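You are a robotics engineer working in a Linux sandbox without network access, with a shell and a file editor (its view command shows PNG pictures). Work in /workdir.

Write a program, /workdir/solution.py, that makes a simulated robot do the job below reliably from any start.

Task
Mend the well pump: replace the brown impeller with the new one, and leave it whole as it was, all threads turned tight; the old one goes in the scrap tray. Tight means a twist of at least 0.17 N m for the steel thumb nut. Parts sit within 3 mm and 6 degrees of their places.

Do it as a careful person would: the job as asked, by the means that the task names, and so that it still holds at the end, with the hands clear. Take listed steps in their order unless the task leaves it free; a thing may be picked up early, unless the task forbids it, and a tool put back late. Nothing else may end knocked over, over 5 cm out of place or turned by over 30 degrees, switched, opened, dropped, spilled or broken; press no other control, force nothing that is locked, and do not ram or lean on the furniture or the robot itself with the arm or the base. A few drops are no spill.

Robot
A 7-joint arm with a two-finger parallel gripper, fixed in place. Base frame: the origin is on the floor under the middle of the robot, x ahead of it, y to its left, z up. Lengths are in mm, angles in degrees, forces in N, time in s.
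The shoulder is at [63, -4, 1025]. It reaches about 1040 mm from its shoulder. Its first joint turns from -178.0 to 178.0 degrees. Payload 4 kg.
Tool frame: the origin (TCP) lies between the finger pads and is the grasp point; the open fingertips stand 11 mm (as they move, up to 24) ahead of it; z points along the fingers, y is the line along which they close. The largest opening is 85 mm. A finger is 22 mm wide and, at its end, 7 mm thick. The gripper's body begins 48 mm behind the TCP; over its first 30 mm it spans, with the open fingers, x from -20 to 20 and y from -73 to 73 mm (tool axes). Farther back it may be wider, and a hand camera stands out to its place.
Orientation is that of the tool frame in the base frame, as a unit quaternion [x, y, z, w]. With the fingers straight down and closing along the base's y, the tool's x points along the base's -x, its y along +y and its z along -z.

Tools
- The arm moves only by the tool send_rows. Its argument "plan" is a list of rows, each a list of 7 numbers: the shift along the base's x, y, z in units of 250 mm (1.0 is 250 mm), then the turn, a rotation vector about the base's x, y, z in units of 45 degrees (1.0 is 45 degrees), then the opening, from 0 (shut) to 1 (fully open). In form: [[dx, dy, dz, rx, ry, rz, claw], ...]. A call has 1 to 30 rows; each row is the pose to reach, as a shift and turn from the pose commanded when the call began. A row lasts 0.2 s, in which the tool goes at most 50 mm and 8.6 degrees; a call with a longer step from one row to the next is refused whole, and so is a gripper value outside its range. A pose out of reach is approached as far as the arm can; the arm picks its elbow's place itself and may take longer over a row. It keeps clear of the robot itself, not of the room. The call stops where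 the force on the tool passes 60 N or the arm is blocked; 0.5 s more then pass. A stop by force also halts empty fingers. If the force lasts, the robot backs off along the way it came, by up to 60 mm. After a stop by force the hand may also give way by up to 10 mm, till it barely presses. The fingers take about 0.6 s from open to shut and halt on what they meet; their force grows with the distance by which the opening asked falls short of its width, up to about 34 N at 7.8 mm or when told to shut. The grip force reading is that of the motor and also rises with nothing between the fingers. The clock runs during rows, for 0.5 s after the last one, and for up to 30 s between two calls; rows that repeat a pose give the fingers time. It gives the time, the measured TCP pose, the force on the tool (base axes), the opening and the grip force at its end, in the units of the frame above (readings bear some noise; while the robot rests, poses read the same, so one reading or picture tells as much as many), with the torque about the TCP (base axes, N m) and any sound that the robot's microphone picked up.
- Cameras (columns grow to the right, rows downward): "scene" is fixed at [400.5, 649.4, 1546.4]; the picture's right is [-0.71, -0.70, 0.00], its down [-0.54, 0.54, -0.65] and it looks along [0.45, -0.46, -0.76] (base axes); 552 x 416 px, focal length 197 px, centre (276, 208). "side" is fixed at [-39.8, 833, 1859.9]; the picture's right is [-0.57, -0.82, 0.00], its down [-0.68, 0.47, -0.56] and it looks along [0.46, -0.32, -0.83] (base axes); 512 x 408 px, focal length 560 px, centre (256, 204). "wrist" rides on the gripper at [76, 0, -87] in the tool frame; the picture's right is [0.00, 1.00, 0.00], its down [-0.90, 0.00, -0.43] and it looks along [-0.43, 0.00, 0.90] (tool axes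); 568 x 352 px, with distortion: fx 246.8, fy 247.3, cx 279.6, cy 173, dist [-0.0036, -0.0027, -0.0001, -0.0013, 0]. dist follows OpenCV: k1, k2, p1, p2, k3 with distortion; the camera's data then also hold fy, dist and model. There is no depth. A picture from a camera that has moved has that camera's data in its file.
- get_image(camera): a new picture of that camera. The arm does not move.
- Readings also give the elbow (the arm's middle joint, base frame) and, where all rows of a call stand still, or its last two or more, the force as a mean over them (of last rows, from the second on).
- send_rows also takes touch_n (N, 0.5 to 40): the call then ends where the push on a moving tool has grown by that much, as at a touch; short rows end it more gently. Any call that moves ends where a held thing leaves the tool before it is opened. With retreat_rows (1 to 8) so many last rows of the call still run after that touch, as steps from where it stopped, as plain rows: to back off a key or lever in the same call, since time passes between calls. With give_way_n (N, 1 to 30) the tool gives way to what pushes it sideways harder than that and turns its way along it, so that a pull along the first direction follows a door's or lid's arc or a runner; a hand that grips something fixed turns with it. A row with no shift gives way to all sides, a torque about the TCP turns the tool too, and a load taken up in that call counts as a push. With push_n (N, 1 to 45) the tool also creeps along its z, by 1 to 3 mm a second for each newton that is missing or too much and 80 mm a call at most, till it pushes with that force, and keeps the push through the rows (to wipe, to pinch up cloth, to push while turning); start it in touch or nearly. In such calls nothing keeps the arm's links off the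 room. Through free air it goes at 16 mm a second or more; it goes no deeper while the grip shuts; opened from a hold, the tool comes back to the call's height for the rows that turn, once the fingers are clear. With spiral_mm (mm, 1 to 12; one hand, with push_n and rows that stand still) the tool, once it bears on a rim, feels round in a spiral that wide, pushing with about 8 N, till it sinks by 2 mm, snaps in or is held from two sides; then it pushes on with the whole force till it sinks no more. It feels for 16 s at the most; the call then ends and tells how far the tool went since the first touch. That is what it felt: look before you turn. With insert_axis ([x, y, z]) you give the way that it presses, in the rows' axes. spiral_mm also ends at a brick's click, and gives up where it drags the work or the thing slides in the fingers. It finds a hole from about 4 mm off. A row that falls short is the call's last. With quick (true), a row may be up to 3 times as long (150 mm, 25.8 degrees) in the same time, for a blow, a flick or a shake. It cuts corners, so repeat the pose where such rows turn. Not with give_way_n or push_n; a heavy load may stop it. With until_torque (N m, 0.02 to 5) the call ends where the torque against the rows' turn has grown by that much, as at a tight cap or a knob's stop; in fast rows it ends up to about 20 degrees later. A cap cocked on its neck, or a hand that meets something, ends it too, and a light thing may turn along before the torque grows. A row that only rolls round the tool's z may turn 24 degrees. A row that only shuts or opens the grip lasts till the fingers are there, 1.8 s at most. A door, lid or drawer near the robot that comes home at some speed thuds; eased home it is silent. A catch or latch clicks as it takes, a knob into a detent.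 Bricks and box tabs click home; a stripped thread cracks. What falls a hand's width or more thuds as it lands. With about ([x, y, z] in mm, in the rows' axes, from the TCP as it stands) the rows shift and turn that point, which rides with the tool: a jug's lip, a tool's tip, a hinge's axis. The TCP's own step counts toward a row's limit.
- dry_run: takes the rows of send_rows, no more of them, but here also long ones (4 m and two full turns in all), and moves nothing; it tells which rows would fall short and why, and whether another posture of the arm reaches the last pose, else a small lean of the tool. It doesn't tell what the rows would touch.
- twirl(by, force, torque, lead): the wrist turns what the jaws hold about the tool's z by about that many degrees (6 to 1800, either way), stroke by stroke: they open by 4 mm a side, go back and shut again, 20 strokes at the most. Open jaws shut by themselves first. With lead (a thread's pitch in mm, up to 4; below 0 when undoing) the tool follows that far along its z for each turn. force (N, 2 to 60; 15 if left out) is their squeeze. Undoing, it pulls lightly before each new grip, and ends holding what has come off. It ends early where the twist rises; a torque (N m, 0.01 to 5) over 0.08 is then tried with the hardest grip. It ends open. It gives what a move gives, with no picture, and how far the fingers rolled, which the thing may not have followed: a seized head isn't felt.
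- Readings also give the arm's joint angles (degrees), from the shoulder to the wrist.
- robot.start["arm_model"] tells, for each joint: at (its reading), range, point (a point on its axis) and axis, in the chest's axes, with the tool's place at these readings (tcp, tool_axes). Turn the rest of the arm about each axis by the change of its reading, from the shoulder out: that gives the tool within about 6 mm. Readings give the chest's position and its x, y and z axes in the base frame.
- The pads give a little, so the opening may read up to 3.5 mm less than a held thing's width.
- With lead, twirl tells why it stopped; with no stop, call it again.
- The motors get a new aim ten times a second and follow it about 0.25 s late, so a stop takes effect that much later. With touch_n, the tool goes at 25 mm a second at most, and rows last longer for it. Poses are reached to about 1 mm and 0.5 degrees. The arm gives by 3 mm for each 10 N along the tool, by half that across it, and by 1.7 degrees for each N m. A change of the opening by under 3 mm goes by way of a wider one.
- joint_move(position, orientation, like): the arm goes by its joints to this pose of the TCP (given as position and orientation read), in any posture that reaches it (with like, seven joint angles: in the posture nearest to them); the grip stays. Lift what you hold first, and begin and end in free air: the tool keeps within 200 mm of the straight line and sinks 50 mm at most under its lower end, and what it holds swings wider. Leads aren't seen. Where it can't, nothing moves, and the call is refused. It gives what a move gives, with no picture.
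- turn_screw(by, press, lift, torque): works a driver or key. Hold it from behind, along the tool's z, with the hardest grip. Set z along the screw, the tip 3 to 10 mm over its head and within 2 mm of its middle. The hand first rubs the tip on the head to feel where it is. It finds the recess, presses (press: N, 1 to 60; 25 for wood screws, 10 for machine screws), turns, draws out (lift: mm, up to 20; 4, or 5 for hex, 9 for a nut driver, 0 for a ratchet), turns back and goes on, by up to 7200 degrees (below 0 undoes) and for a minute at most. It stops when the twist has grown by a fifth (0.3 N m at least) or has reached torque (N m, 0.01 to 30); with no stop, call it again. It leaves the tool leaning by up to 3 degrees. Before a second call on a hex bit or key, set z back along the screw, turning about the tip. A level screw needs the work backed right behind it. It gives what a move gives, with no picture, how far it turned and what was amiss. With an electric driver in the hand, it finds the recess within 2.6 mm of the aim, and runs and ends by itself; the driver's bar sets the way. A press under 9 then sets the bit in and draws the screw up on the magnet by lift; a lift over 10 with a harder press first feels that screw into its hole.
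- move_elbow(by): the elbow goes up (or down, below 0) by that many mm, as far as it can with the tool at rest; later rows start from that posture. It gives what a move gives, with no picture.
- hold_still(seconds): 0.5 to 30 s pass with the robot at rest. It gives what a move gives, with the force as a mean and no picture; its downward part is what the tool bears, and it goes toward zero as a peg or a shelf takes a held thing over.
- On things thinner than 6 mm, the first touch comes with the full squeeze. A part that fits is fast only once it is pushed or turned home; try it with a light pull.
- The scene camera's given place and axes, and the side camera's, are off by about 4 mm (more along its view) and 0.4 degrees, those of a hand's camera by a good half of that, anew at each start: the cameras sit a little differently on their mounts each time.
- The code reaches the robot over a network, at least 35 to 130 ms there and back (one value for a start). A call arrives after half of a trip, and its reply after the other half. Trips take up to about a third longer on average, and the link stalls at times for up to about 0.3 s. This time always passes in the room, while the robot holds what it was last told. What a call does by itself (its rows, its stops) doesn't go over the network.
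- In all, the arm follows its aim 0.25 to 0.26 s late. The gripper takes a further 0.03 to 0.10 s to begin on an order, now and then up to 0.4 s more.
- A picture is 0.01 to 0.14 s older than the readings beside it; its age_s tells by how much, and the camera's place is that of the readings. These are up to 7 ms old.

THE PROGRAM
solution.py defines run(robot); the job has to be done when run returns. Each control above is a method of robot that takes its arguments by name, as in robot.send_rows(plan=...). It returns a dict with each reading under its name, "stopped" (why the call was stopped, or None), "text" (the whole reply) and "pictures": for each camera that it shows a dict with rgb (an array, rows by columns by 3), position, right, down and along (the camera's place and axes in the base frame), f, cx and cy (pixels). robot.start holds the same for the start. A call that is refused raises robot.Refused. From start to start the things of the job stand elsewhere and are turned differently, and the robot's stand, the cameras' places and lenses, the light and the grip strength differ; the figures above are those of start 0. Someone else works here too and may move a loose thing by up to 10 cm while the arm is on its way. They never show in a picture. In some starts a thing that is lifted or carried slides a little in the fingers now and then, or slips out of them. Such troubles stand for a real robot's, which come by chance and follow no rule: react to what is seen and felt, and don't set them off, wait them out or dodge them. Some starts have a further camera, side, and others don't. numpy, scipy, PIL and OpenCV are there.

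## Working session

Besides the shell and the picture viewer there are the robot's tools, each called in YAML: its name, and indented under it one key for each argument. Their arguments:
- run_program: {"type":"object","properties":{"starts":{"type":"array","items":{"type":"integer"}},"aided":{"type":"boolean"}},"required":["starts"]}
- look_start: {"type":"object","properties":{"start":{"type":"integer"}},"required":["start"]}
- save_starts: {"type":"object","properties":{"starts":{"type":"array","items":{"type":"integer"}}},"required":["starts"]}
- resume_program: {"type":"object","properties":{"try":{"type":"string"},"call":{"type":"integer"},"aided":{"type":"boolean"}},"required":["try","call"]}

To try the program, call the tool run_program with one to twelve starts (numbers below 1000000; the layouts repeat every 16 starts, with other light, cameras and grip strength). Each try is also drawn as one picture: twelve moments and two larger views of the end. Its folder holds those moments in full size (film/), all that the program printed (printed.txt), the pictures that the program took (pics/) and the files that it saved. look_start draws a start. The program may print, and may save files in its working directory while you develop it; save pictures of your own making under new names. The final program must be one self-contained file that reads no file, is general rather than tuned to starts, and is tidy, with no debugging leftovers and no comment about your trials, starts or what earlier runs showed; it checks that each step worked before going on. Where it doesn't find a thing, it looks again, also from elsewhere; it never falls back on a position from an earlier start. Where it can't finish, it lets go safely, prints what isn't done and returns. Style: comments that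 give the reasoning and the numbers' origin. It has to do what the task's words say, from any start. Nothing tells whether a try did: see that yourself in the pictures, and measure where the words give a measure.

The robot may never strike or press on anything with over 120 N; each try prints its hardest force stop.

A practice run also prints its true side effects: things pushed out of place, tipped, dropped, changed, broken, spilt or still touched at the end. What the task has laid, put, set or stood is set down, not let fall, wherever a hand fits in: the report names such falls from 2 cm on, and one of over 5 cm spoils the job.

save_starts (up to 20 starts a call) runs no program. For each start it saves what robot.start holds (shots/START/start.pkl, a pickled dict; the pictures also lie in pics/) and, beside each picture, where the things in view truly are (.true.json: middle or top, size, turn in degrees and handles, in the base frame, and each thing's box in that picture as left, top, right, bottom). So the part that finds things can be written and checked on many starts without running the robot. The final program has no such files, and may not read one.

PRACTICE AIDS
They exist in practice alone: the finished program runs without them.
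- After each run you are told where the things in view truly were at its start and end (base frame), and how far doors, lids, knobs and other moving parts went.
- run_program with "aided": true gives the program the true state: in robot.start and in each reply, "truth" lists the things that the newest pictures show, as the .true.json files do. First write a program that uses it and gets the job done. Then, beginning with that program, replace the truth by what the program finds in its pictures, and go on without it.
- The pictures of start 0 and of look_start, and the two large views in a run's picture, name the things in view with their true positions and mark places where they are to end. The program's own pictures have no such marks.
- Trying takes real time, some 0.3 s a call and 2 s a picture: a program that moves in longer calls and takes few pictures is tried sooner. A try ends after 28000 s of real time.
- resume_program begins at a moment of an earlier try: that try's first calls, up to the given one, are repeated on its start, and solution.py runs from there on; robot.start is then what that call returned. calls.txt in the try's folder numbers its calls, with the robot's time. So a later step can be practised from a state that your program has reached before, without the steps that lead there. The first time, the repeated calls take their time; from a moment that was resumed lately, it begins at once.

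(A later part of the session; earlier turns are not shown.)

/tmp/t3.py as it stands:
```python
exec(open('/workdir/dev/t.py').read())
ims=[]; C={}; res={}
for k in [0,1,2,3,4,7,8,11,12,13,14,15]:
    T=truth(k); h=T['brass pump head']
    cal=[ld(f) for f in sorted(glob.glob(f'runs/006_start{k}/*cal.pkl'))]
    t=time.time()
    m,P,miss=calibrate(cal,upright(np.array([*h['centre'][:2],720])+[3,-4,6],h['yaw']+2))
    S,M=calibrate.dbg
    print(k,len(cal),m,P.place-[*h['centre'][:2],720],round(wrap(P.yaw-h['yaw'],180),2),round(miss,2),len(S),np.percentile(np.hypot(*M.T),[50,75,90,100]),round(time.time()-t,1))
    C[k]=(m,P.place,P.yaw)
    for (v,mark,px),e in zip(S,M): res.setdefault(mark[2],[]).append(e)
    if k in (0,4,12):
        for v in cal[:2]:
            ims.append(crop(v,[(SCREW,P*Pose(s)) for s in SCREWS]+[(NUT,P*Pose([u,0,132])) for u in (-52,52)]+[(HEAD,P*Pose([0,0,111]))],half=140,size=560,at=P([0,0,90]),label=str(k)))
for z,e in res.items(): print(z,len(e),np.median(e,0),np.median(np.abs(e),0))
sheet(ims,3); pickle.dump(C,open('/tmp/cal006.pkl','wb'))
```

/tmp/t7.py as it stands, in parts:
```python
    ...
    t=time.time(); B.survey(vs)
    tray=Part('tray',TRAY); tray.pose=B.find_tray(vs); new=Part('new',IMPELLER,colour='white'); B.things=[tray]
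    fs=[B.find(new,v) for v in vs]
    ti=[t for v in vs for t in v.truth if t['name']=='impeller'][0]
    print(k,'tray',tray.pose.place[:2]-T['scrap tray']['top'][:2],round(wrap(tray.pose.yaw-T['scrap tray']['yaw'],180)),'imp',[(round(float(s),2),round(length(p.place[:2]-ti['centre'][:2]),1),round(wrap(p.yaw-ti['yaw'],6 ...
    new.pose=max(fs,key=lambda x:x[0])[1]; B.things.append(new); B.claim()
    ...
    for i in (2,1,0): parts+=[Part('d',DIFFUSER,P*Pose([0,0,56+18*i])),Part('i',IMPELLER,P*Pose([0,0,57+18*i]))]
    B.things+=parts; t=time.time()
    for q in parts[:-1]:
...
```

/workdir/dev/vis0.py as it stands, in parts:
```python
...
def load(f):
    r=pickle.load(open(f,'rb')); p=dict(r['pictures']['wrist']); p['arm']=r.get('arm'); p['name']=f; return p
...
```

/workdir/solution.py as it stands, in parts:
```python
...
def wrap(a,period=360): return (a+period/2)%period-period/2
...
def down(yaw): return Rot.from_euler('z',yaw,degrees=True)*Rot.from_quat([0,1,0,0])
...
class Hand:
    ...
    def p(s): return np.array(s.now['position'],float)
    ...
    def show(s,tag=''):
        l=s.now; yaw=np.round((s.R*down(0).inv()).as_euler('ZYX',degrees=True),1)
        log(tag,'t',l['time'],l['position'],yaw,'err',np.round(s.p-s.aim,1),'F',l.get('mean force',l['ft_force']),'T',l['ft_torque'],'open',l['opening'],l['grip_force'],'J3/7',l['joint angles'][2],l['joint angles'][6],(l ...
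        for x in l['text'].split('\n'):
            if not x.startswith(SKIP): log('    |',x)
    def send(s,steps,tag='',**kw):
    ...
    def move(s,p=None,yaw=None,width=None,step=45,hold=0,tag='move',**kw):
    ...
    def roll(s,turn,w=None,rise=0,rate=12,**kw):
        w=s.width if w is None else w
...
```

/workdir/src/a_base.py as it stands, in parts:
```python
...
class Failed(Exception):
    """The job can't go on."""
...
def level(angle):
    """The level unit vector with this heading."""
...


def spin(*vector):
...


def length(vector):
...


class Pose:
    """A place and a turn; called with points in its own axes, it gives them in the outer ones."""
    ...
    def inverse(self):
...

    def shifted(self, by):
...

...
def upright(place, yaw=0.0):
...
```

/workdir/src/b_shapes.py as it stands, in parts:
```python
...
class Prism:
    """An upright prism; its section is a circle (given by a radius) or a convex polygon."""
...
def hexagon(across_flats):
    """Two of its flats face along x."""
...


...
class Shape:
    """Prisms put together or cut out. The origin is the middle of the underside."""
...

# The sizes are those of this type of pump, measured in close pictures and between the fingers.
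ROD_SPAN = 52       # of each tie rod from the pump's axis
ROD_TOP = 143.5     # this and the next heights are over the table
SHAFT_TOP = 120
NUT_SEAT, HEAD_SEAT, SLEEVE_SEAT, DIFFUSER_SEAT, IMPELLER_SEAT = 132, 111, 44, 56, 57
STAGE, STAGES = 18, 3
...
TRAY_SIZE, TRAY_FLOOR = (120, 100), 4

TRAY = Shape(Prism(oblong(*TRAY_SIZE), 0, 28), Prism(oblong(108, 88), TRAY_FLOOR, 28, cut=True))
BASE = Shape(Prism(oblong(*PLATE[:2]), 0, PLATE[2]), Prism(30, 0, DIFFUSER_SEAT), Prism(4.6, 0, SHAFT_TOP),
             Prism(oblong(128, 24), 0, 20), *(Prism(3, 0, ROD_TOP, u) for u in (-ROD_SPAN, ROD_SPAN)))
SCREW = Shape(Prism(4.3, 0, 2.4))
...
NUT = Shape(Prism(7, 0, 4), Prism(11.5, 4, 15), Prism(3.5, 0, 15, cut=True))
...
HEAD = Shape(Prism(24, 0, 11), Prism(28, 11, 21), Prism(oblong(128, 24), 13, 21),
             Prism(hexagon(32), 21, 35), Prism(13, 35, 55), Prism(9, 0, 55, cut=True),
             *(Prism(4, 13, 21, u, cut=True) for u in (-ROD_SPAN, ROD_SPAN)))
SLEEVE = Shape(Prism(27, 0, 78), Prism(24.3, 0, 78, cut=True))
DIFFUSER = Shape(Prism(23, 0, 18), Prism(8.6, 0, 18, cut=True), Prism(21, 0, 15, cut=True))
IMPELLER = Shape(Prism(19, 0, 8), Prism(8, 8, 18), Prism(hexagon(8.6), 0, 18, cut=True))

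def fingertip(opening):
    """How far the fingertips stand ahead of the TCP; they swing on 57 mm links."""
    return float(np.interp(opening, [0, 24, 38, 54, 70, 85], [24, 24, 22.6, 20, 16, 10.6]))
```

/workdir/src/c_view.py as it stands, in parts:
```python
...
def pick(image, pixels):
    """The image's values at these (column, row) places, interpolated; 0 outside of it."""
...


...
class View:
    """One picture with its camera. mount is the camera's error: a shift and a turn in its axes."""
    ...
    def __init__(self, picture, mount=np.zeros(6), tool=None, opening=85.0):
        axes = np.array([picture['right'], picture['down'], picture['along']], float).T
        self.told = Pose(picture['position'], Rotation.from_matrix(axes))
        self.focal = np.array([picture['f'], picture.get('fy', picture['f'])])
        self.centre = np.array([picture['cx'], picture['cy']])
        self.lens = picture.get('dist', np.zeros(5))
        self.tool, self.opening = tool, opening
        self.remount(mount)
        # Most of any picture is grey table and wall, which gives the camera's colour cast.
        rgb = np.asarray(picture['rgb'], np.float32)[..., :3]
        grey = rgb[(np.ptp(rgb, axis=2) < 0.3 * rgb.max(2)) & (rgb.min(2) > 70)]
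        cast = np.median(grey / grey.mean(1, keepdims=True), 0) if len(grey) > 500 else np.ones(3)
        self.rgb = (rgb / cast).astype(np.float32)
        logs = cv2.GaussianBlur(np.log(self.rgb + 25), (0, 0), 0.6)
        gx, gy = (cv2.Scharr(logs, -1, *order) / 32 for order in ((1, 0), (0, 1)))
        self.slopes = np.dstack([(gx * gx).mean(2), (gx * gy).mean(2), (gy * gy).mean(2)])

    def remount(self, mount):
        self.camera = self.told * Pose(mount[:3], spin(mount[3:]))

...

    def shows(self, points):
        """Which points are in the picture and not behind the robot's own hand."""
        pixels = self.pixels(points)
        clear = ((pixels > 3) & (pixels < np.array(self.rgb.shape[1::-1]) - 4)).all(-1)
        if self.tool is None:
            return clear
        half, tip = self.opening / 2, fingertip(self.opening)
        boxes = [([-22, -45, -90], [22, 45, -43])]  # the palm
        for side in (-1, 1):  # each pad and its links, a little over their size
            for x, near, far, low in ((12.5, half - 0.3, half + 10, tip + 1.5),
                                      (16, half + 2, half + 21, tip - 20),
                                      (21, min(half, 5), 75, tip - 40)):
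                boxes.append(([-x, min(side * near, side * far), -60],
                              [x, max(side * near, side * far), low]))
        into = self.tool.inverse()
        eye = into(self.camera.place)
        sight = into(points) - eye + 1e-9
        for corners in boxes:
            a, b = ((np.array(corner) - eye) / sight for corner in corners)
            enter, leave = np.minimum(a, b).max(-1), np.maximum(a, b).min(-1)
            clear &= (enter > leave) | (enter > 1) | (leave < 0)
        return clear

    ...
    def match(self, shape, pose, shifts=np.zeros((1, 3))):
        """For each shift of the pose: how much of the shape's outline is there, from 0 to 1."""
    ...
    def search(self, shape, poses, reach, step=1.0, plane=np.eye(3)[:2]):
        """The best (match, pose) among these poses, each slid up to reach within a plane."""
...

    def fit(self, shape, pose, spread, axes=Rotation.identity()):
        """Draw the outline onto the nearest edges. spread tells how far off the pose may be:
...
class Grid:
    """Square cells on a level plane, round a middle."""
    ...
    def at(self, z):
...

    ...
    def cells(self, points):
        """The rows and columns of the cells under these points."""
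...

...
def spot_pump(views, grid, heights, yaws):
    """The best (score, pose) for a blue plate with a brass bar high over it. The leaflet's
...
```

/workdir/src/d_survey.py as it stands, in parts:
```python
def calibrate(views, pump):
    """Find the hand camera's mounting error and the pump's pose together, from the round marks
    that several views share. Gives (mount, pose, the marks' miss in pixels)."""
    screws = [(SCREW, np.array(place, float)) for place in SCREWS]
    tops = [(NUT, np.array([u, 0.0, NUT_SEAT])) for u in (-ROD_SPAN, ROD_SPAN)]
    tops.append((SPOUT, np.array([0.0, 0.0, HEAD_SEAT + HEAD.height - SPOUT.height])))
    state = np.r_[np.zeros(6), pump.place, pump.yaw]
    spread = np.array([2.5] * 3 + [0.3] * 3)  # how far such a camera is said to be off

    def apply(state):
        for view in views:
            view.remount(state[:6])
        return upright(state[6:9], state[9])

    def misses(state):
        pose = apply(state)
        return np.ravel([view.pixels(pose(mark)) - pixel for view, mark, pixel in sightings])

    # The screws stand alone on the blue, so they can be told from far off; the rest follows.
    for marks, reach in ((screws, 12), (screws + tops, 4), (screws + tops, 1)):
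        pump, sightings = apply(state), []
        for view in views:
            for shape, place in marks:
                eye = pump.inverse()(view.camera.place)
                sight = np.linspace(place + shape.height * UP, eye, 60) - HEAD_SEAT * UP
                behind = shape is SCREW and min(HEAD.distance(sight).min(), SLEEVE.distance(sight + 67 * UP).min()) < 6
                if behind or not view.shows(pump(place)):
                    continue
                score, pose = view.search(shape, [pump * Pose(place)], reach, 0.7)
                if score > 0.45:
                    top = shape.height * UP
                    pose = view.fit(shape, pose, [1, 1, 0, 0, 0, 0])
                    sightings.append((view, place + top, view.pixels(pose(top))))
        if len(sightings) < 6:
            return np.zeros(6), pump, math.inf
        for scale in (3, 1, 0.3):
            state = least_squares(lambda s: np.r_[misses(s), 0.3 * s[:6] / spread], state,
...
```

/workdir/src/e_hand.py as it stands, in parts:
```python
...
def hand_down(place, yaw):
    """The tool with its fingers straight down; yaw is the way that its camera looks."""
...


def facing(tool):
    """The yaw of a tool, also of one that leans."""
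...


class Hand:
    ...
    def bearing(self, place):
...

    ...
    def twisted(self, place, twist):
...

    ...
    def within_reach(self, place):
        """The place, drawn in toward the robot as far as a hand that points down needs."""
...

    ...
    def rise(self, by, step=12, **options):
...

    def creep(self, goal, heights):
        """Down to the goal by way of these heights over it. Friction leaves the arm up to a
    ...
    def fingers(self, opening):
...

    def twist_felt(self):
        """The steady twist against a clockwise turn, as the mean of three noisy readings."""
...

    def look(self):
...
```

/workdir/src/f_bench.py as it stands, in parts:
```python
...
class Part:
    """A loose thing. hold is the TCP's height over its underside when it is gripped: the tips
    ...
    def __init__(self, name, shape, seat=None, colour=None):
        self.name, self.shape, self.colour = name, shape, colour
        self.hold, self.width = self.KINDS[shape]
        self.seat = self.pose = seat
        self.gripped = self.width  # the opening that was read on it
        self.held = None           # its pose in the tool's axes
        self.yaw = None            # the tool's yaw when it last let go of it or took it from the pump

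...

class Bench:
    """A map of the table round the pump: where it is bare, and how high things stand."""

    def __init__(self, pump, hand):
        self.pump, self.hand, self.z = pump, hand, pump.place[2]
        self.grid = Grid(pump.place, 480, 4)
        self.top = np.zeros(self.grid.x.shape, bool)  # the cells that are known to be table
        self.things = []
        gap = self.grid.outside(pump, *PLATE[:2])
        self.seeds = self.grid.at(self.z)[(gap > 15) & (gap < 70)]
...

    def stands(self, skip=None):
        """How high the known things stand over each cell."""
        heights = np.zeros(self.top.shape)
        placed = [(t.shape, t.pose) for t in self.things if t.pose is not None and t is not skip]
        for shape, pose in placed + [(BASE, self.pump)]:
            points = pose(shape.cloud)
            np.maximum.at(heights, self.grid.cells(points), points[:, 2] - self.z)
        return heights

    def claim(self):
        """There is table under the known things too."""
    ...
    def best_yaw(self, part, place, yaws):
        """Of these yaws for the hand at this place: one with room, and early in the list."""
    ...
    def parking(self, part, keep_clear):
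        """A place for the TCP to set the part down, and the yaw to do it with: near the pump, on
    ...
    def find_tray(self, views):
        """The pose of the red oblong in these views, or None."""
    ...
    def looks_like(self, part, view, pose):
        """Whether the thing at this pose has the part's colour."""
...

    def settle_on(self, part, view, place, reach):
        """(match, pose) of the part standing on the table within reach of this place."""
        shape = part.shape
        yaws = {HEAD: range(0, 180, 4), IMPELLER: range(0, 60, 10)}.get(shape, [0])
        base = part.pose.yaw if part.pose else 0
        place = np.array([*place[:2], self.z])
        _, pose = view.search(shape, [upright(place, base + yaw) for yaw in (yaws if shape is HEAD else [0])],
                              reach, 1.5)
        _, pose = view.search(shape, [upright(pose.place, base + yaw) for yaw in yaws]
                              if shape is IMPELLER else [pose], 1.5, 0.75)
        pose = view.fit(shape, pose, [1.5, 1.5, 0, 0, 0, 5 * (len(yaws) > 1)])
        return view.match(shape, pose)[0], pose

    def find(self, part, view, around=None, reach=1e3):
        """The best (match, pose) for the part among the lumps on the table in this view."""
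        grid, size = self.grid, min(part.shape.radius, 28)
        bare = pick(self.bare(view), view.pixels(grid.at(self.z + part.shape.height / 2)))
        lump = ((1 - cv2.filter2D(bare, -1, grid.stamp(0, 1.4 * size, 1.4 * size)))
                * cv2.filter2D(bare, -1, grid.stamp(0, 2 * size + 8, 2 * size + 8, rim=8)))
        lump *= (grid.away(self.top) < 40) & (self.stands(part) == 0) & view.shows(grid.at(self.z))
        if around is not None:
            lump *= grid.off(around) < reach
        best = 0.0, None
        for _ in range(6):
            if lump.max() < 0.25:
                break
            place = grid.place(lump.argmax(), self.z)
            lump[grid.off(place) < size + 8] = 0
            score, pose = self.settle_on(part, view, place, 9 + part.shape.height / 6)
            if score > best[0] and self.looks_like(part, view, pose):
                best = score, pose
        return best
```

View /tmp/m.png

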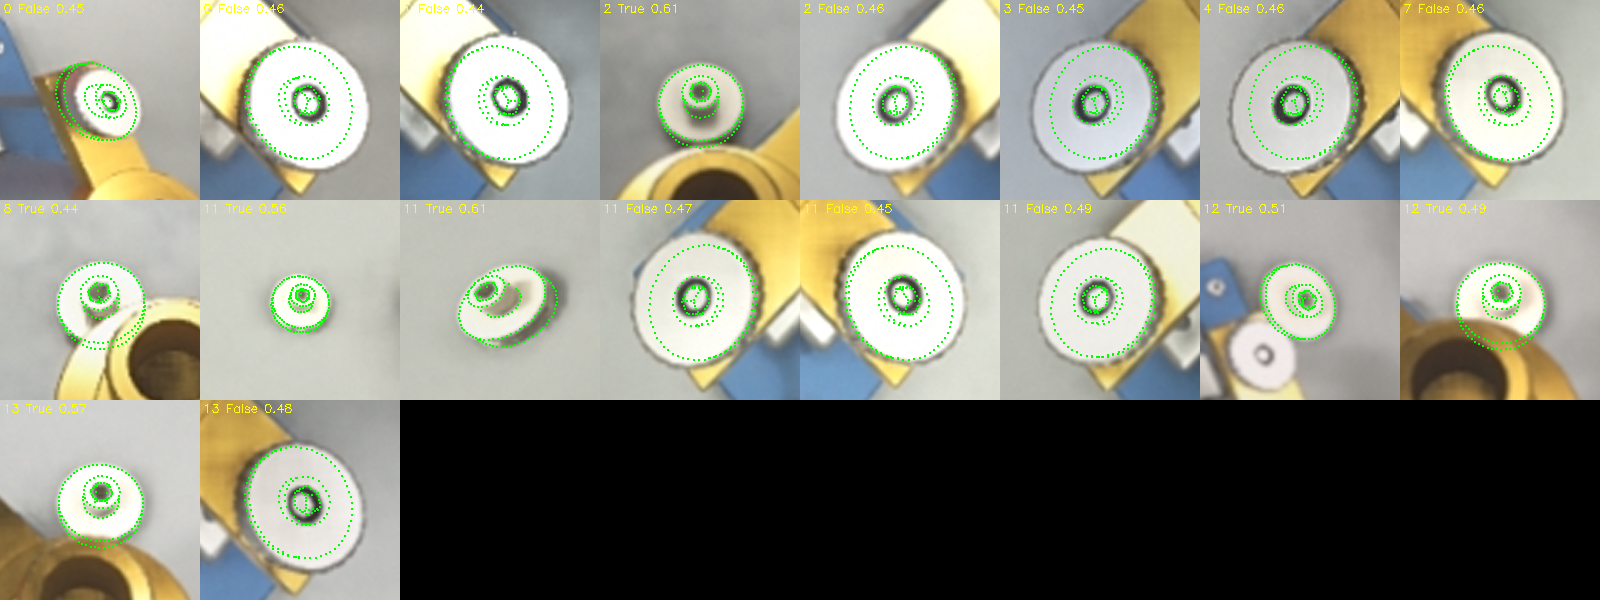

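```bash
cd /workdir && python - <<'EOF'
s=open('src/c_view.py').read()
s=s.replace('''        self.slopes = np.dstack([(gx * gx).mean(2), (gx * gy).mean(2), (gy * gy).mean(2)])
''','''        self.slopes = np.dstack([(gx * gx).mean(2), (gx * gy).mean(2), (gy * gy).mean(2)])
        self.nearness = np.zeros(rgb.shape[:2], np.float32)
''')
s=s.replace('''    def shows(self, points):
        """Which points are in the picture and not behind the robot's own hand."""
        pixels = self.pixels(points)
        clear = ((pixels > 3) & (pixels < np.array(self.rgb.shape[1::-1]) - 4)).all(-1)
''','''    def within(self, pixels):
        return ((pixels > 3) & (pixels < np.array(self.rgb.shape[1::-1]) - 4)).all(-1)

    def cover(self, points):
        """Take note of things that stand in the picture, given as points on their skins."""
        pixels = self.pixels(points)
        inside = self.within(pixels)
        columns, rows = np.rint(pixels[inside]).astype(int).T
        self.nearness[:] = 0
        np.maximum.at(self.nearness, (rows, columns),
                      1 / np.linalg.norm(points[inside] - self.camera.place, axis=1))
        self.nearness = cv2.dilate(self.nearness, np.ones((7, 7), np.uint8))

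    def shows(self, points):
        """Which points are in the picture, and not behind those things or the robot's own hand."""
        pixels = self.pixels(points)
        distance = np.linalg.norm(points - self.camera.place, axis=-1)
        clear = self.within(pixels) & (pick(self.nearness, pixels) * (distance - 8) < 1)
''')
open('src/c_view.py','w').write(s)
s=open('src/b_shapes.py').read()
s=s.replace('''

def fingertip''','''
BORE = Shape(Prism(hexagon(8.6), -0.5, 0))


def fingertip''',1).replace("cut=True))\n\nBORE","cut=True))\nBORE")
s=s.replace("BORE = Shape(Prism(hexagon(8.6), -0.5, 0))","BORE = Shape(Prism(hexagon(8.6), 0, 0.5))")
open('src/b_shapes.py','w').write(s)
s=open('src/d_survey.py').read()
a=s.index("                eye = pump.inverse()"); b=s.index("                score, pose = view.search")
s=s[:a]+s[b:]
s=s.replace("""            for shape, place in marks:
""","""            for shape, place in marks:
                view.cover(pump(body if shape is SCREW else body[:0]))
""")
s=s.replace("    state = np.r_[np.zeros(6), pump.place, pump.yaw]\n","""    body = np.vstack([HEAD.cloud + HEAD_SEAT * UP, SLEEVE.cloud + SLEEVE_SEAT * UP]
                     + [NUT.cloud + place for _, place in tops[:2]])
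    state = np.r_[np.zeros(6), pump.place, pump.yaw]
""")
s=s.replace("        for view in views:\n            for shape, place in marks:\n                view.cover(pump(body if shape is SCREW else body[:0]))\n",
"        for view in views:\n            view.cover(pump(body))\n            for shape, place in marks:\n")
open('src/d_survey.py','w').write(s)
s=open('src/f_bench.py').read()
s=s.replace('''    def stands(self, skip=None):
        """How high the known things stand over each cell."""
        heights = np.zeros(self.top.shape)
        placed = [(t.shape, t.pose) for t in self.things if t.pose is not None and t is not skip]
        for shape, pose in placed + [(BASE, self.pump)]:
            points = pose(shape.cloud)
            np.maximum.at(heights, self.grid.cells(points), points[:, 2] - self.z)
        return heights
''','''    def skins(self, skip=None):
        """Points all over the things whose poses are known."""
        return np.vstack([self.pump(BASE.cloud)] + [thing.pose(thing.shape.cloud) for thing in self.things
                                                    if thing.pose is not None and thing is not skip])

    def stands(self, skip=None):
        """How high those things stand over each cell."""
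        heights, points = np.zeros(self.top.shape), self.skins(skip)
        np.maximum.at(heights, self.grid.cells(points), points[:, 2] - self.z)
        return heights
''')
s=s.replace("        grid, size = self.grid, min(part.shape.radius, 28)\n","        grid, size = self.grid, min(part.shape.radius, 28)\n        view.cover(self.skins(part))\n")
s=s.replace("(self.stands(part) == 0) & view.shows(grid.at(self.z))","view.shows(grid.at(self.z + part.shape.height / 2))")
a=s.index("    def settle_on"); b=s.index("    def find(self")
s=s[:a]+'''    def settle_on(self, part, view, place, reach):
        """(match, pose) of the part standing on the table within reach of this place."""
        shape, place = part.shape, np.array([*place[:2], self.z])
        yaws = np.arange(0, 180, 4) if shape is HEAD else np.zeros(1)
        _, pose = view.search(shape, [upright(place, yaw) for yaw in yaws + part.last.yaw], reach, 1.5)
        pose = view.fit(shape, pose, [1.5, 1.5, 0, 0, 0, 3 * (shape is HEAD)])
        return view.match(shape, pose)[0], pose

'''+s[b:]
s=s.replace("        self.seat = self.pose = seat\n","        self.seat = self.pose = seat   # pose is None while it is held or lost\n        self.last = seat or Pose([0, 0, 0])\n")
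s=s.replace('''class Bench:
''','''def turned_to_bore(view, pose):
    """An impeller's pose, turned to where the flats of its six-sided bore show in the view."""
    top = Pose((IMPELLER.height - BORE.height) * UP)
    turns = [pose * upright([0, 0, 0], yaw) for yaw in range(-30, 30, 2)]
    _, bore = view.search(BORE, [turn * top for turn in turns], 0.8, 0.4)
    return Pose(pose.place, bore.turn)


class Bench:
''')
open('src/f_bench.py','w').write(s)
EOF
cat > src/g_job.py <<'EOF'
# ---------------------------------------------------------------- the job

class Job:
    SURE = 0.5     # the match of a part that is in plain view; other things give under 0.45
    HOVER = 45     # over the grip: the part shows whole between the open fingers
    STROKE = 2 * Hand.TWIST
    PITCH = 1.0    # of the M6 rods
    TURNS = 6      # for which a nut is on its thread
    TIGHT = 0.25   # N m: the 0.17 asked for, and three times the noise of a reading

    def __init__(self, robot):
        self.robot, self.hand = robot, Hand(robot)
        self.bench = None
        self.left = ['find the pump', 'open the pump', 'scrap the brown impeller', 'fit the new impeller',
                     'close the pump', 'tighten the nuts']

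    def run(self):
        self.survey()
        self.left.pop(0)
        off = self.strip()
        old = off.pop()
        self.left.pop(0)
        self.scrap(old)
        self.left.pop(0)
        self.new.seat, self.new.yaw = old.seat, old.yaw
        self.refit(self.new)
        self.left.pop(0)
        while off[-1].shape is not NUT:
            self.refit(off.pop())
        self.left.pop(0)
        while off:
            self.screw_on(off.pop())
        self.left.pop(0)

    # ------------------------------------------------------------ finding things

    def find_pump(self):
        """Roughly where the pump stands, and the two views that bear it out."""
        hand = self.hand
        height = hand.pose.place[2]
        views = [View(picture) for picture in self.robot.start['pictures'].values()]
        ahead = hand.bearing(hand.pose.place)
        for aside in (None, 0, 35, -35, 70, -70, 105, -105):
            if aside is not None:
                place = hand.shoulder + 450 * level(np.clip(ahead + aside, -170, 170))
                hand.fly(hand.twisted(hand.within_reach(np.array([*place[:2], height])), 140), 85)
                views = [hand.look(), View(self.robot.get_image(camera='scene')['pictures']['scene'])]
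            score, pump = spot_pump(views, Grid(hand.shoulder, 900, 10), range(500, 941, 20), range(0, 180, 15))
            if score < 0.1:
                continue
            # From two sides, with the pump in the middle of the picture and the hand over the leaflet.
            views = []
            for twist in sorted((-120, 120), key=lambda t: abs(t - hand.twist(hand.aim))):
                yaw = hand.bearing(pump.place) + 180 + twist
                place = pump.place - 85 * level(yaw)
                place[2] = max(place[2] + 330, height - 130)
                hand.fly(hand_down(hand.within_reach(place), yaw), 85)
                views.append(hand.look())
            score, pump = spot_pump(views, Grid(pump.place, 220, 4), pump.place[2] + np.arange(-72, 73, 6),
                                    pump.yaw + np.arange(-16, 17, 4))
            if score > 0.3:
                return pump, views
        raise Failed('the pump is not to be seen')

    def survey(self):
        hand = self.hand
        pump, views = self.find_pump()
        # Close views from all round: what the camera's error does to one, it undoes in the opposite one.
        for twists in ((135, 45, -45, -135), (100, 0, -100)):
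            for twist in np.array(twists) * np.sign(hand.twist(hand.aim)):
                yaw = hand.bearing(pump.place) + 180 + twist
                tool = hand_down(hand.within_reach(pump.place + 35 * level(yaw) + 210 * UP), yaw)
                if hand.aim.place[2] > tool.place[2] + 40:
                    hand.fly(tool.shifted(30 * UP))
                    if not hand.move(tool, step=5, touch_n=6):
                        raise Failed('something stands higher than the pump should')
                hand.fly(tool)
                views.append(hand.look())
            hand.mount, found, miss = calibrate(views, pump)
            if miss < 1:
                break
        else:
            raise Failed('the pump does not look as it should')
        pump = self.touch_height(found)
        for view in views:
            view.remount(hand.mount)

        self.bench = bench = Bench(pump, hand)
        self.nuts = [Part('nut', NUT, pump * Pose([u, 0, NUT_SEAT])) for u in (-ROD_SPAN, ROD_SPAN)]
        self.head = Part('head', HEAD, pump * Pose(HEAD_SEAT * UP), 'brass')
        self.sleeve = Part('sleeve', SLEEVE, pump * Pose(SLEEVE_SEAT * UP))
        self.stages = [(Part('diffuser', DIFFUSER, pump * Pose((DIFFUSER_SEAT + STAGE * k) * UP), 'black'),
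                        Part('impeller', IMPELLER, pump * Pose((IMPELLER_SEAT + STAGE * k) * UP), 'white'))
                       for k in reversed(range(STAGES))]
        self.tray, self.new = Part('scrap tray', TRAY), Part('new impeller', IMPELLER, colour='white')
        bench.things = [*self.nuts, self.head, self.sleeve, *sum(self.stages, ()), self.tray, self.new]
        bench.survey(views)
        self.tray.pose = bench.find_tray(views) or self.seek_tray(pump.place)
        score, self.new.pose = max((bench.find(self.new, view) for view in views), key=lambda found: found[0])
        if score < self.SURE:
            self.seek(self.new, pump.place)
        bench.claim()

    def touch_height(self, pump):
        """Pictures from straight above can't tell the table's height from the camera's. The shut
        fingertips on a nut's top can; the pump's pose and the camera's mount are put right by it."""
        hand = self.hand
        top = min((pump([u, 0, NUT_SEAT + NUT.height]) for u in (-ROD_SPAN, ROD_SPAN)),
                  key=lambda place: length(place - hand.shoulder))
        touching = hand.twisted(top + fingertip(0) * UP, hand.twist(hand.aim))
        hand.fly(touching.shifted(42 * UP), 0)
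        hand.fly(touching.shifted(13 * UP), step=15)
        if hand.rise(-26, step=2, touch_n=4):
            raise Failed('no nut is felt where it was seen')
        error = hand.pose.place[2] - touching.place[2]
        hand.rise(42)
        hand.mount[:3] += error * hand.look().camera.turn.inv().apply(UP)
        return pump.shifted(error * UP)

    def vantages(self, place):
        """Views of the table from high up: first round this place, then to both sides of the pump."""
        hand, bench = self.hand, self.bench
        side = level(hand.bearing(bench.pump.place) + 90)
        now = float(np.clip(hand.twist(hand.aim), -120, 120))
        for target, twist in [(place, now), (place, now - math.copysign(100, now)), (place, -now),
                              (bench.pump.place + 230 * side, -90), (bench.pump.place - 230 * side, 90),
                              (bench.pump.place, 0)]:
            yaw = hand.bearing(target) + 180 + twist
            over = hand.within_reach(np.array([*target[:2], bench.z + 320]) - 40 * level(yaw))
            self.travel(hand.twisted(over, twist), None if hand.load else 85)
            view = hand.look()
            bench.survey([view])
            yield view

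    def seek_tray(self, place):
        for view in self.vantages(place):
            pose = self.bench.find_tray([view])
            if pose:
                return pose
        raise Failed('the scrap tray is not to be seen')

    def seek(self, part, place):
        part.pose = None
        for view in self.vantages(place):
            score, pose = self.bench.find(part, view)
            if score > self.SURE:
                part.pose = pose
                return
        raise Failed(f'the {part.name} is not to be seen')

    def look_for(self, part):
        view = self.hand.look()
        view.cover(self.bench.skins(part))
        return view

    def feel_of(self, part):
        """Measure how the part sits in the fingers, in case it has slid."""
        view, tool = self.look_for(part), self.hand.pose
        shape, pose = part.shape, tool * part.held
        pose = view.fit(shape, pose, [1.5, 0.3, 1.5, 0.5, 3, 2 * (shape is HEAD)], tool.turn)
        if shape is IMPELLER:
            pose = turned_to_bore(view, pose)
        seen = tool.inverse() * pose
        self.dbg = view.match(shape, pose)[0], seen
        if length(seen.place - part.held.place) > 1.5 or length(seen.axis - part.held.axis) > 0.06:
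            part.held = seen
        elif shape is IMPELLER:
            part.held = part.held * upright([0, 0, 0], (part.held.inverse() * seen).yaw)

    # ------------------------------------------------------------ carrying things

    def clear_height(self):
        """The TCP's height at which the fingers and their load pass over the pump."""
        hang = self.hand.load.hold if self.hand.load else fingertip(0)
        return self.bench.z + self.bench.stands().max() + hang + 14

    def travel(self, goal, opening=None):
        """Up, across, and down to the goal."""
        hand, height = self.hand, self.clear_height()
        if hand.aim.place[2] < height - 3:
            hand.rise(height - hand.aim.place[2], step=25)
        if goal.place[2] < height:
            hand.fly(goal.shifted((height - goal.place[2]) * UP), opening)
        hand.fly(goal, opening, step=45 if goal.place[2] >= height else 25)

    def grip(self, part, yaw):
        """From over the part, go down and shut the fingers on it. Tells whether they have it."""
        hand = self.hand
        goal = hand_down(part.pose.place + part.hold * UP, yaw)
        hand.fingers(part.gape)
        hand.creep(goal, (10, 4, 0))
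        if hand.pose.place[2] < goal.place[2] + 2:
            hand.fingers(0)
            if abs(hand.opening - part.width + 1) < 3.5:
                held = hand.pose.inverse() * part.pose
                part.held = held.shifted([0, -held.place[1], 0])  # the fingers centre it
                part.gripped, part.last, part.pose, hand.load = hand.opening, part.pose, None, part
                return True
            hand.fingers(part.gape)
        hand.rise(self.HOVER)
        return False

    def let_go(self, part, pose):
        self.hand.fingers(part.gape)
        part.pose = part.last = pose
        self.hand.rise(self.HOVER)

    def tool_for(self, part, place, yaw):
        """The tool's pose, at about this yaw, in which the held part stands upright at the place."""
        turn = hand_down(place, yaw).turn
        axis = (turn * part.held.turn).apply(UP)
        turn = Rotation.align_vectors([UP], [axis])[0] * turn
        return Pose(place - turn.apply(part.held.place), turn)

    def set_down(self, part, place, yaw):
        """Lower the held part till it bears, and let go. Not if it bears too high or not at all."""
        hand = self.hand
        goal = self.tool_for(part, place, yaw)
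        self.travel(goal.shifted(25 * UP))
        touched = not hand.move(goal.shifted(-12 * UP), step=3, touch_n=4)
        if not touched or hand.pose.place[2] > goal.place[2] + 12:
            return False
        pose = hand.pose * part.held
        part.yaw_down = yaw
        self.let_go(part, upright([*pose.place[:2], place[2]], pose.yaw))
        return True

    def park(self, part):
        for _ in range(4):
            place, yaw = self.bench.parking(part, [thing.pose.place for thing in (self.new, self.tray)])
            if self.set_down(part, place - part.hold * UP, yaw):
                return
            self.bench.top[self.bench.grid.off(place) < 35] = False
        raise Failed(f'the {part.name} could not be set down')

    def fetch(self, part):
        """Pick the part up from the table, wherever it stands by now."""
        hand, bench = self.hand, self.bench
        for _ in range(8):
            place = part.pose.place + part.hold * UP
            if part.shape is HEAD:
                yaws = part.pose.yaw + np.array([90, -90])
            else:
                yaws = getattr(part, 'yaw_down', facing(hand.aim)) + np.array(sorted(range(-180, 180, 10), key=abs))
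            yaw = bench.best_yaw(part, place, yaws)
            # Look from the height of the pump, and again from close by: someone may have moved it.
            for height in (self.clear_height(), place[2] + self.HOVER):
                self.travel(hand_down(hand.within_reach(np.array([*place[:2], height])), yaw), part.gape)
                view = self.look_for(part)
                score, pose = bench.settle_on(part, view, part.pose.place, 8)
                if score < self.SURE - 0.1 or not bench.looks_like(part, view, pose):
                    self.seek(part, place)
                    break
                if part.shape is IMPELLER:
                    pose = turned_to_bore(view, pose)
                part.pose = pose
            else:
                if part.shape is HEAD:
                    yaw += wrap(pose.yaw + 90 - yaw, 180)
                if self.grip(part, yaw):
                    return
        raise Failed(f'the {part.name} could not be picked up')

    # ------------------------------------------------------------ taking the pump apart

    def strip(self):
        """Take parts off, down to the brown impeller, which stays in the hand. Gives them in order."""
        for nut in self.nuts:
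            self.screw_off(nut)
            self.park(nut)
        off = list(self.nuts)
        for part in (self.head, self.sleeve, *sum(self.stages, ())):
            self.lift_off(part)
            off.append(part)
            if part.colour == 'brown':
                return off
            self.park(part)
        raise Failed('there is no brown impeller in the pump')

    def yaw_at_pump(self, part):
        """The head is taken by two flats of its boss. The others are taken across the line of the
        rods, and 30 degrees off it, so that neither rod hides them from the camera."""
        hand, pump = self.hand, self.bench.pump
        turns = (90, -90) if part.shape is HEAD else (30, -30, 150, -150)
        return min(pump.yaw + np.array(turns), key=lambda yaw: abs(hand.twist(hand_down(pump.place, yaw))))

    def take(self, part, yaw):
        """Grip a part that sits in the pump."""
        for _ in range(3):
            self.travel(hand_down(part.seat.place + (part.hold + self.HOVER) * UP, yaw), part.gape)
            view = self.look_for(part)
            part.pose = view.fit(part.shape, part.seat, [1, 1, 0, 0, 0, 1.0 * (part.shape is HEAD)])
            if part.shape is IMPELLER:
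                part.colour = 'brown'
                if not self.bench.looks_like(part, view, part.pose):
                    part.colour = 'white'
            if self.grip(part, yaw):
                part.yaw = yaw
                return
        raise Failed(f'the {part.name} could not be gripped')

    def lift_off(self, part):
        hand = self.hand
        self.take(part, self.yaw_at_pump(part))
        gripped = hand.pose
        if not hand.rise(self.clear_height() - hand.aim.place[2], rest=1):
            raise Failed(f'the {part.name} does not come off')
        if part.shape is IMPELLER:  # its bore tells how the shaft is turned
            self.feel_of(part)
            part.seat = upright(part.seat.place, (gripped * part.held).yaw)

    def pulls_free(self):
        """Pull lightly: 6 mm of the arm's give is about 15 N. If the nut holds, go back."""
        hand = self.hand
        before = hand.pose.place[2]
        hand.rise(6, step=3, rest=1)
        if hand.pose.place[2] > before + 4:
            return True
        hand.rise(-6)
        return False

    def regrip(self, nut, twist):
        """Open, turn back to this twist at the usual height, and shut again."""
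        hand = self.hand
        goal = hand.twisted(nut.seat.place + (nut.hold + 0.5) * UP, twist)
        hand.fingers(nut.width + 8)
        if abs(hand.pose.place[2] - hand.aim.place[2]) > 1.5:
            hand.aim = hand.pose
        turn = twist - hand.twist(hand.aim)
        count = math.ceil(abs(turn) / 12) or 1
        hand.send([((goal.place - hand.aim.place) * t, -hand.aim.axis * turn * t)
                   for t in np.arange(1, count + 1) / count])
        hand.fingers(0)
        if abs(hand.opening - nut.width) > 3:
            raise Failed('the nut is not on its rod')

    def screw_off(self, nut):
        hand = self.hand
        self.take(nut, hand.bearing(nut.seat.place) + 180 - Hand.TWIST)
        nut.seat = Pose((nut.seat.place + nut.last.place) / 2, nut.seat.turn)
        for stroke in range(1, 15):
            hand.roll(self.STROKE, self.PITCH * self.STROKE / 360)
            if stroke * self.STROKE > (self.TURNS - 0.5) * 360 and self.pulls_free():
                break
            self.regrip(nut, -Hand.TWIST)
        else:
            raise Failed('a nut does not come off')
        # It has climbed its thread between the fingers.
        nut.held = upright([0, 0, nut.hold - self.TURNS * self.PITCH + 1]) * Pose([0, 0, 0], spin(0, 180, 0))
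        nut.gripped, hand.load = hand.opening, nut
        if not hand.rise(20, step=5) or hand.aim.place[2] - hand.pose.place[2] > 4:
            raise Failed('a nut does not come off')

    def scrap(self, old):
        hand, bench = self.hand, self.bench
        for _ in range(3):
            place = self.tray.pose.place + TRAY_FLOOR * UP
            yaws = facing(hand.aim) + np.array(sorted(range(-180, 180, 15), key=abs))
            yaw = bench.best_yaw(old, place + (old.hold + TRAY.height) * UP, yaws)
            self.travel(hand_down(hand.within_reach(place + (self.clear_height() + 30 - place[2]) * UP), yaw))
            seen = bench.find_tray([hand.look()])
            if seen is None or length(seen.place - self.tray.pose.place) > 15:
                self.tray.pose = self.seek_tray(place)
                continue
            if self.set_down(old, place, yaw):
                return
        raise Failed('the brown impeller could not be laid in the tray')

    # ------------------------------------------------------------ putting the pump together

    def lower_onto(self, part, yaw, meets, home):
        """Lower the held part over its seat. meets is the height of its underside at which it
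        first comes on something, and home that at which it is down. Tells whether it got there."""
        hand, z = self.hand, self.bench.z
        place = np.array([*part.seat.place[:2], z + home])
        self.travel(self.tool_for(part, place + (meets - home + 20) * UP, yaw))
        self.feel_of(part)
        if part.shape in (IMPELLER, HEAD):
            period = 60 if part.shape is IMPELLER else 180
            yaw = facing(hand.pose) + wrap(part.seat.yaw - (hand.pose * part.held).yaw, period)
        goal = self.tool_for(part, place, yaw)

        def short():
            return hand.pose.place[2] - goal.place[2]

        aside = hand.creep(goal, meets - home + np.array([13, 9, 5, 2]))
        hand.move(goal.shifted(aside - 6 * UP), step=3, touch_n=10)
        if short() > 2.5:
            hand.send([(np.zeros(3), np.zeros(3))] * 2, push_n=10, spiral_mm=4)
        if short() > 2.5:
            hand.rise(-short() - 6, step=3, touch_n=10)
        return short() < 2.5

    def refit(self, part):
        hand = self.hand
        home = part.seat.place[2] - self.bench.z
        meets = ROD_TOP - 13 if part.shape is HEAD else SHAFT_TOP if part.shape is IMPELLER else \
            SHAFT_TOP - 9 if part.shape is SLEEVE else home + STAGE
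        self.fetch(part)
        for _ in range(3):
            if self.lower_onto(part, part.yaw, meets, home):
                self.let_go(part, part.seat)
                self.look_for(part)
                return
            hand.rise(meets - home + 20 + part.seat.place[2] + part.hold - hand.aim.place[2])
        raise Failed(f'the {part.name} does not go home')

    def screw_on(self, nut):
        hand = self.hand
        self.fetch(nut)
        yaw = hand.bearing(nut.seat.place) + 180 + Hand.TWIST
        for _ in range(3):
            if self.lower_onto(nut, yaw, ROD_TOP, NUT_SEAT + self.TURNS * self.PITCH):
                break
            hand.rise(25)
        else:
            raise Failed('a nut does not go on its rod')
        hand.rise(-2)  # about 5 N, so that the thread takes
        hand.roll(-self.STROKE, -self.PITCH * self.STROKE / 360)
        turned = self.STROKE
        while turned < (self.TURNS + 4) * 360:
            self.regrip(nut, Hand.TWIST)
            if hand.roll(-self.STROKE, -self.PITCH * self.STROKE / 360, until_torque=0.15):
                turned += self.STROKE
                continue
            turned += Hand.TWIST - hand.twist(hand.aim)
            if self.tighten(nut):
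                break
        else:
            raise Failed('a nut does not get tight')
        print(f'A nut is tight after {turned / 360:.1f} turns.')
        self.let_go(nut, nut.seat)
        self.look_for(nut)

    def tighten(self, nut):
        """Go on in small steps till the nut holds the twist at rest. It grows over some 15 degrees."""
        hand = self.hand
        if hand.twist(hand.aim) < 50 - Hand.TWIST:
            self.regrip(nut, hand.twist(hand.aim) + 60)
        for _ in range(14):
            hand.roll(-3, step=1.5)
            if hand.now['ft_torque'][2] > self.TIGHT and hand.twist_felt() > self.TIGHT:
                return True
        return False

    def withdraw(self):
        """Leave nothing in the hand, and the hand clear."""
        hand = self.hand
        if self.bench is None:
            return
        if hand.load:
            self.park(hand.load)
        hand.fingers(max(hand.asked, hand.opening + 8))
        hand.rise(max(self.clear_height() + 40 - hand.aim.place[2], 1), step=25)


def run(robot):
    job = Job(robot)
    for step in (job.run, job.withdraw):
        try:
            step()
        except (Failed, Slipped, robot.Refused) as trouble:
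            print(f'Stopped: {trouble}.')
    print('Not done: ' + ', '.join(job.left) + '.' if job.left else 'The pump is mended.')
EOF
cat > src/z_dev.py <<'EOF'


# ======== development logging (not part of the final program)
import pickle, sys, traceback
np.set_printoptions(suppress=True, precision=2, linewidth=250)
def _log(*a): print(*a, file=open('log.txt', 'a'))
def _stack():
    f, names = sys._getframe(2), []
    while f:
        if isinstance(f.f_locals.get('self'), (Job, Hand)) and not f.f_code.co_name.startswith(('_', '<')): names.append(f.f_code.co_name)
        f = f.f_back
    return [n for n in names[::-1] if n not in ('run', 'strip')]
_SKIP = ('time', 'position', 'orientation', 'ft_', 'opening', 'grip_force', 'joint angles', 'elbow', 'chest', 'joints allow', 'truth', 'stopped', 'mean force')
class _Robot:
    def __init__(s, r): s.r, s.start, s.Refused, s.n, s.calls, s.now = r, r.start, r.Refused, 0, 0, r.start
    def __getattr__(s, name):
        def call(**kw):
            r = getattr(s.r, name)(**kw); s.calls += 1; st = _stack(); job = _Robot.job
            if name == 'get_image':
                d = dict(r); d['arm'] = {k: v for k, v in s.now.items() if k not in ('pictures', 'truth')}; d['mount'] = job.hand.mount.copy(); d['stack'] = st
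                pq = lambda p: None if p is None else (p.place, p.turn.as_quat())
                if job.bench:
                    d['pump'] = pq(job.bench.pump); d['top'] = np.packbits(job.bench.top)
                    d['things'] = [(t.name, t.colour, pq(t.pose), pq(t.seat), pq(t.held), t is job.hand.load) for t in job.bench.things]
                f, part = sys._getframe(1), None
                while f and part is None: part = f.f_locals.get('part'); f = f.f_back
                d['part'] = job.bench.things.index(part) if job.bench and part in job.bench.things else None
                tag = [n for n in st if n not in ('look', 'look_for')]
                fn = f"{s.n:03d}_{tag[-1] if tag else ''}_{part.name.replace(' ', '') if part else ''}.pkl"; s.n += 1
                pickle.dump(d, open(fn, 'wb')); _log(f'#{s.calls} PIC', fn)
            else:
                s.now = r; t = Pose(r['position'], Rotation.from_quat(r['orientation']))
                _log(f'#{s.calls}', '>'.join(st[:-1] if name == 'send_rows' else st), f"t{r['time']:.0f}", r['position'], f"y{facing(t):.1f} l{180 - t.tilt:.1f}", 'F', r['ft_force'], 'Tz', r['ft_torque'][2], 'op', r['opening'],
                     {k: v for k, v in kw.items() if k != 'plan'} or '', (r['stopped'] or '').split('; the comm')[0])
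                for x in r['text'].split('\n'):
                    if not x.startswith(_SKIP): _log('    |', x)
            return r
        return call
def _short(x):
    if isinstance(x, Pose): return f'P({x.place} yaw {x.yaw:.1f} tilt {x.tilt:.1f})'
    if isinstance(x, (tuple, list)): return '(' + ', '.join(_short(i) for i in x) + ')'
    if isinstance(x, (float, np.floating)): return f'{x:.2f}'
    if isinstance(x, Part): return x.name
    return '' if isinstance(x, View) else str(x)
def _trace(owner, name):
    fn = owner[name] if isinstance(owner, dict) else getattr(owner, name)
    def g(*a, **k):
        parts = [x for x in a if isinstance(x, Part)]
        before = parts[0].held if parts else None
        try: r = fn(*a, **k)
        except Exception as e:
            _log('  !!', name, _short(parts), repr(e)); raise
        _log('  ==', name, _short(parts), '->', _short(r), *(['was', _short(before), 'seen', _short(a[0].dbg)] if name == 'feel_of' else []))
        return r
    if isinstance(owner, dict): owner[name] = g
    else: setattr(owner, name, g)
for _n in ('spot_pump', 'calibrate'): _trace(globals(), _n)
for _n in ('touch_height', 'feel_of', 'grip', 'set_down', 'lower_onto', 'tighten', 'pulls_free', 'seek', 'fetch', 'lift_off', 'refit', 'screw_on', 'screw_off', 'scrap'): _trace(Job, _n)
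for _n in ('find', 'find_tray', 'parking', 'looks_like', 'settle_on'): _trace(Bench, _n)
_trace(Hand, 'twist_felt')
_init, _run = Job.__init__, run
def _init2(self, robot): _Robot.job = self; _init(self, robot)
Job.__init__ = _init2
def run(robot):
    try: _run(_Robot(robot))
    except Exception: print(traceback.format_exc()[-900:]); _log(traceback.format_exc())
EOF
cat > build.sh <<'EOF'
#!/bin/sh
# build.sh [final]
cd /workdir
if [ "$1" = final ]; then cat src/[a-y]_*.py > solution.py; else cat src/[a-z]_*.py > solution.py; fi
python -c "import ast;ast.parse(open('solution.py').read())" && wc -l solution.py
EOF
chmod +x build.sh; ./build.sh; python /tmp/t3.py | cut -c1-150; sed -i "s/B.things=\[tray\]/B.things=[tray]+[Part('n',NUT,P*Pose([u,0,132])) for u in (-52,52)]+[Part('h',HEAD,P*Pose([0,0,111])),Part('s',SLEEVE,P*Pose([0,0,44]))]/; s/    B.things+=parts/    B.things=[tray,new]+parts/" /tmp/t7.py; python /tmp/t7.py | grep imp | cut -c1-200
```

```text
1328 solution.py
0 4 [-1.49 -0.72 -0.3  -0.33 -0.09 -0.04] [-0.14  0.01 -1.33] 0.43 0.48 20 [0.44 0.55 0.88 1.09] 0.8
1 4 [ 0.19  0.35  0.12 -0.13  0.16  0.04] [-0.28  0.85 -2.17] -0.21 0.3 20 [0.26 0.47 1.16 1.42] 1.0
2 4 [-1.84  0.6  -0.07 -0.22 -0.03  0.01] [-0.51  0.67 -2.31] 0.1 0.31 20 [0.27 0.51 0.61 1.32] 0.9
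3 4 [ 0.66 -2.07 -0.62 -0.22  0.12  0.04] [ 0.4  -0.36  1.46] -0.09 0.36 20 [0.29 0.49 0.73 1.27] 0.8
4 4 [-1.85 -1.6  -0.5  -0.1   0.13  0.05] [ 0.13 -0.68  2.28] 0.14 0.37 20 [0.34 0.48 0.76 1.6 ] 0.8
7 4 [ 0.75 -0.81 -0.62 -0.35 -0.08 -0.07] [-0.01 -0.58  0.58] 0.25 0.4 20 [0.34 0.48 1.   1.68] 0.8
8 4 [-0.52 -2.24 -0.65 -0.34 -0.13 -0.07] [ 0.81 -0.11 -3.68] 0.06 0.42 20 [0.38 0.5  0.74 0.96] 0.8
11 4 [ 0.4  -1.29 -0.67 -0.13  0.26  0.09] [-0.05  0.14  2.06] -0.03 0.46 20 [0.4  0.55 0.73 1.25] 0.9
12 4 [-0.92  0.47  0.22 -0.19 -0.18 -0.07] [0.14 0.   4.81] 0.01 0.31 20 [0.31 0.36 0.5  0.75] 0.9
13 3 [ 3.04 -1.04 -0.21 -0.28  0.07  0.01] [-0.41 -0.05 -3.25] -0.04 0.45 15 [0.26 0.41 0.72 1.01] 0.6
14 4 [-1.14 -2.16 -0.42 -0.24 -0.04 -0.02] [-0.03  0.12 -3.15] -0.19 0.37 20 [0.32 0.48 0.61 0.63] 0.7
15 4 [ 0.28 -2.83 -0.84 -0.1  -0.18 -0.06] [ 0.48  0.37 -1.43] 0.31 0.39 20 [0.32 0.46 0.63 1.28] 0.7
12.4 94 [-0.01 -0.05] [0.14 0.12]
147.0 94 [-0.    0.25] [0.13 0.28]
166.0 47 [ 0.03 -0.22] [0.11 0.22]
0 tray [0.86 2.01] 0 imp [(0.24, 5.4, 15), (0.15, 432.2, 15), (0.18, 373.6, 15), (0.63, 1.3, 15), (0.62, 1.1, 15), (0.2, 362.5, 15)] 3.4
1 tray [-4.28  0.85] -2 imp [(0.64, 0.3, -15), (0.14, 363.3, -15), (0.23, 247.2, -15), (0.68, 0.8, -15), (0.65, 0.8, -15), (0.7, 0.4, -15)] 3.1
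2 tray [-1.51  1.67] -4 imp [(0.19, 353.6, -19), (0.62, 0.8, -19), (0.66, 0.6, -19), (0.6, 0.7, -19), (0.63, 0.4, -19), (0.23, 371.6, -19)] 3.0
3 tray [0.4  0.64] 5 imp [(0.68, 0.9, -29), (0.09, 313.8, -29), (0.69, 0.5, -29), (0.68, 0.6, -29), (0.66, 0.6, -29)] 3.1
4 tray [1.13 1.32] -1 imp [(0.18, 536.6, -12), (0.63, 0.7, -12), (0.65, 0.4, -12), (0.11, 301.7, -12), (0.37, 12.0, -12), (0.18, 368.9, -12)] 3.2
7 tray [-1.01  2.42] 0 imp [(0.6, 0.8, 27), (0.2, 453.3, 27), (0.63, 0.8, 27), (0.13, 458.9, 27), (0.64, 0.7, 27), (0.63, 1.0, 27)] 3.1
8 tray [ 2.81 -0.11] 4 imp [(0.2, 358.9, 15), (0.65, 0.3, 15), (0.65, 0.7, 15), (0.53, 0.5, 15), (0.61, 0.6, 15), (0.09, 171.7, 15)] 3.1
11 tray [-0.05  1.14] 3 imp [(0.22, 519.3, 17), (0.55, 1.6, 17), (0.6, 1.2, 17), (0.05, 140.1, 17), (0.3, 530.3, 17), (0.21, 306.5, 17)] 3.0
12 tray [2.14 4.  ] -2 imp [(0.54, 0.7, 22), (0.15, 304.6, 22), (0.64, 0.6, 22), (0.22, 300.8, 22), (0.63, 0.3, 22), (0.58, 0.9, 22)] 3.2
13 tray [0.59 1.95] -3 imp [(0.61, 1.4, -15), (0.58, 0.4, -15), (0.63, 0.4, -15), (0.04, 163.0, -15)] 3.0
14 tray [0.97 3.12] -5 imp [(0.24, 357.8, 18), (0.68, 1.0, 18), (0.66, 0.7, 18), (0.17, 0.7, 18), (0.59, 0.7, 18), (0.7, 0.8, 18)] 3.6
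15 tray [-2.52  1.37] 5 imp [(0.19, 160.1, 18), (0.63, 1.5, 18), (0.63, 0.6, 18), (0.01, 298.5, 18), (0.09, 373.2, 18), (0.62, 0.8, 18)] 3.2
```

```bash
cd /workdir && python - <<'EOF'
s=open('src/g_job.py').read()
s=s.replace('''    def regrip(self, nut, twist):
        """Open, turn back to this twist at the usual height, and shut again."""
        hand = self.hand
        goal = hand.twisted(nut.seat.place + (nut.hold + 0.5) * UP, twist)''','''    def regrip(self, nut, twist, raised=0.5):
        """Open, turn back to this twist, and shut again; raised is how far the nut is off its seat."""
        hand = self.hand
        goal = hand.twisted(nut.seat.place + (nut.hold + raised) * UP, twist)''')
s=s.replace("            self.regrip(nut, -Hand.TWIST)\n","            self.regrip(nut, -Hand.TWIST, self.PITCH * min(stroke * self.STROKE / 360, self.TURNS))\n")
s=s.replace('''        # It has climbed its thread between the fingers.
        nut.held = upright([0, 0, nut.hold - self.TURNS * self.PITCH + 1]) * Pose([0, 0, 0], spin(0, 180, 0))
''','')
s=s.replace('''        self.travel(self.tool_for(part, place + (meets - home + 20) * UP, yaw))
''','''        entry = max(meets, SHAFT_TOP) - home
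        self.travel(self.tool_for(part, place + (entry + 20) * UP, yaw))
''')
s=s.replace("aside = hand.creep(goal, meets - home + np.array([13, 9, 5, 2]))","aside = hand.creep(goal, [entry + 13, *(meets - home + np.array([9, 5, 2]))])")
s=s.replace("            hand.rise(meets - home + 20 + part.seat.place[2] + part.hold - hand.aim.place[2])\n","            hand.rise(self.clear_height() - hand.aim.place[2])\n")
open('src/g_job.py','w').write(s)
EOF
./build.sh
```

```text
1327 solution.py
```

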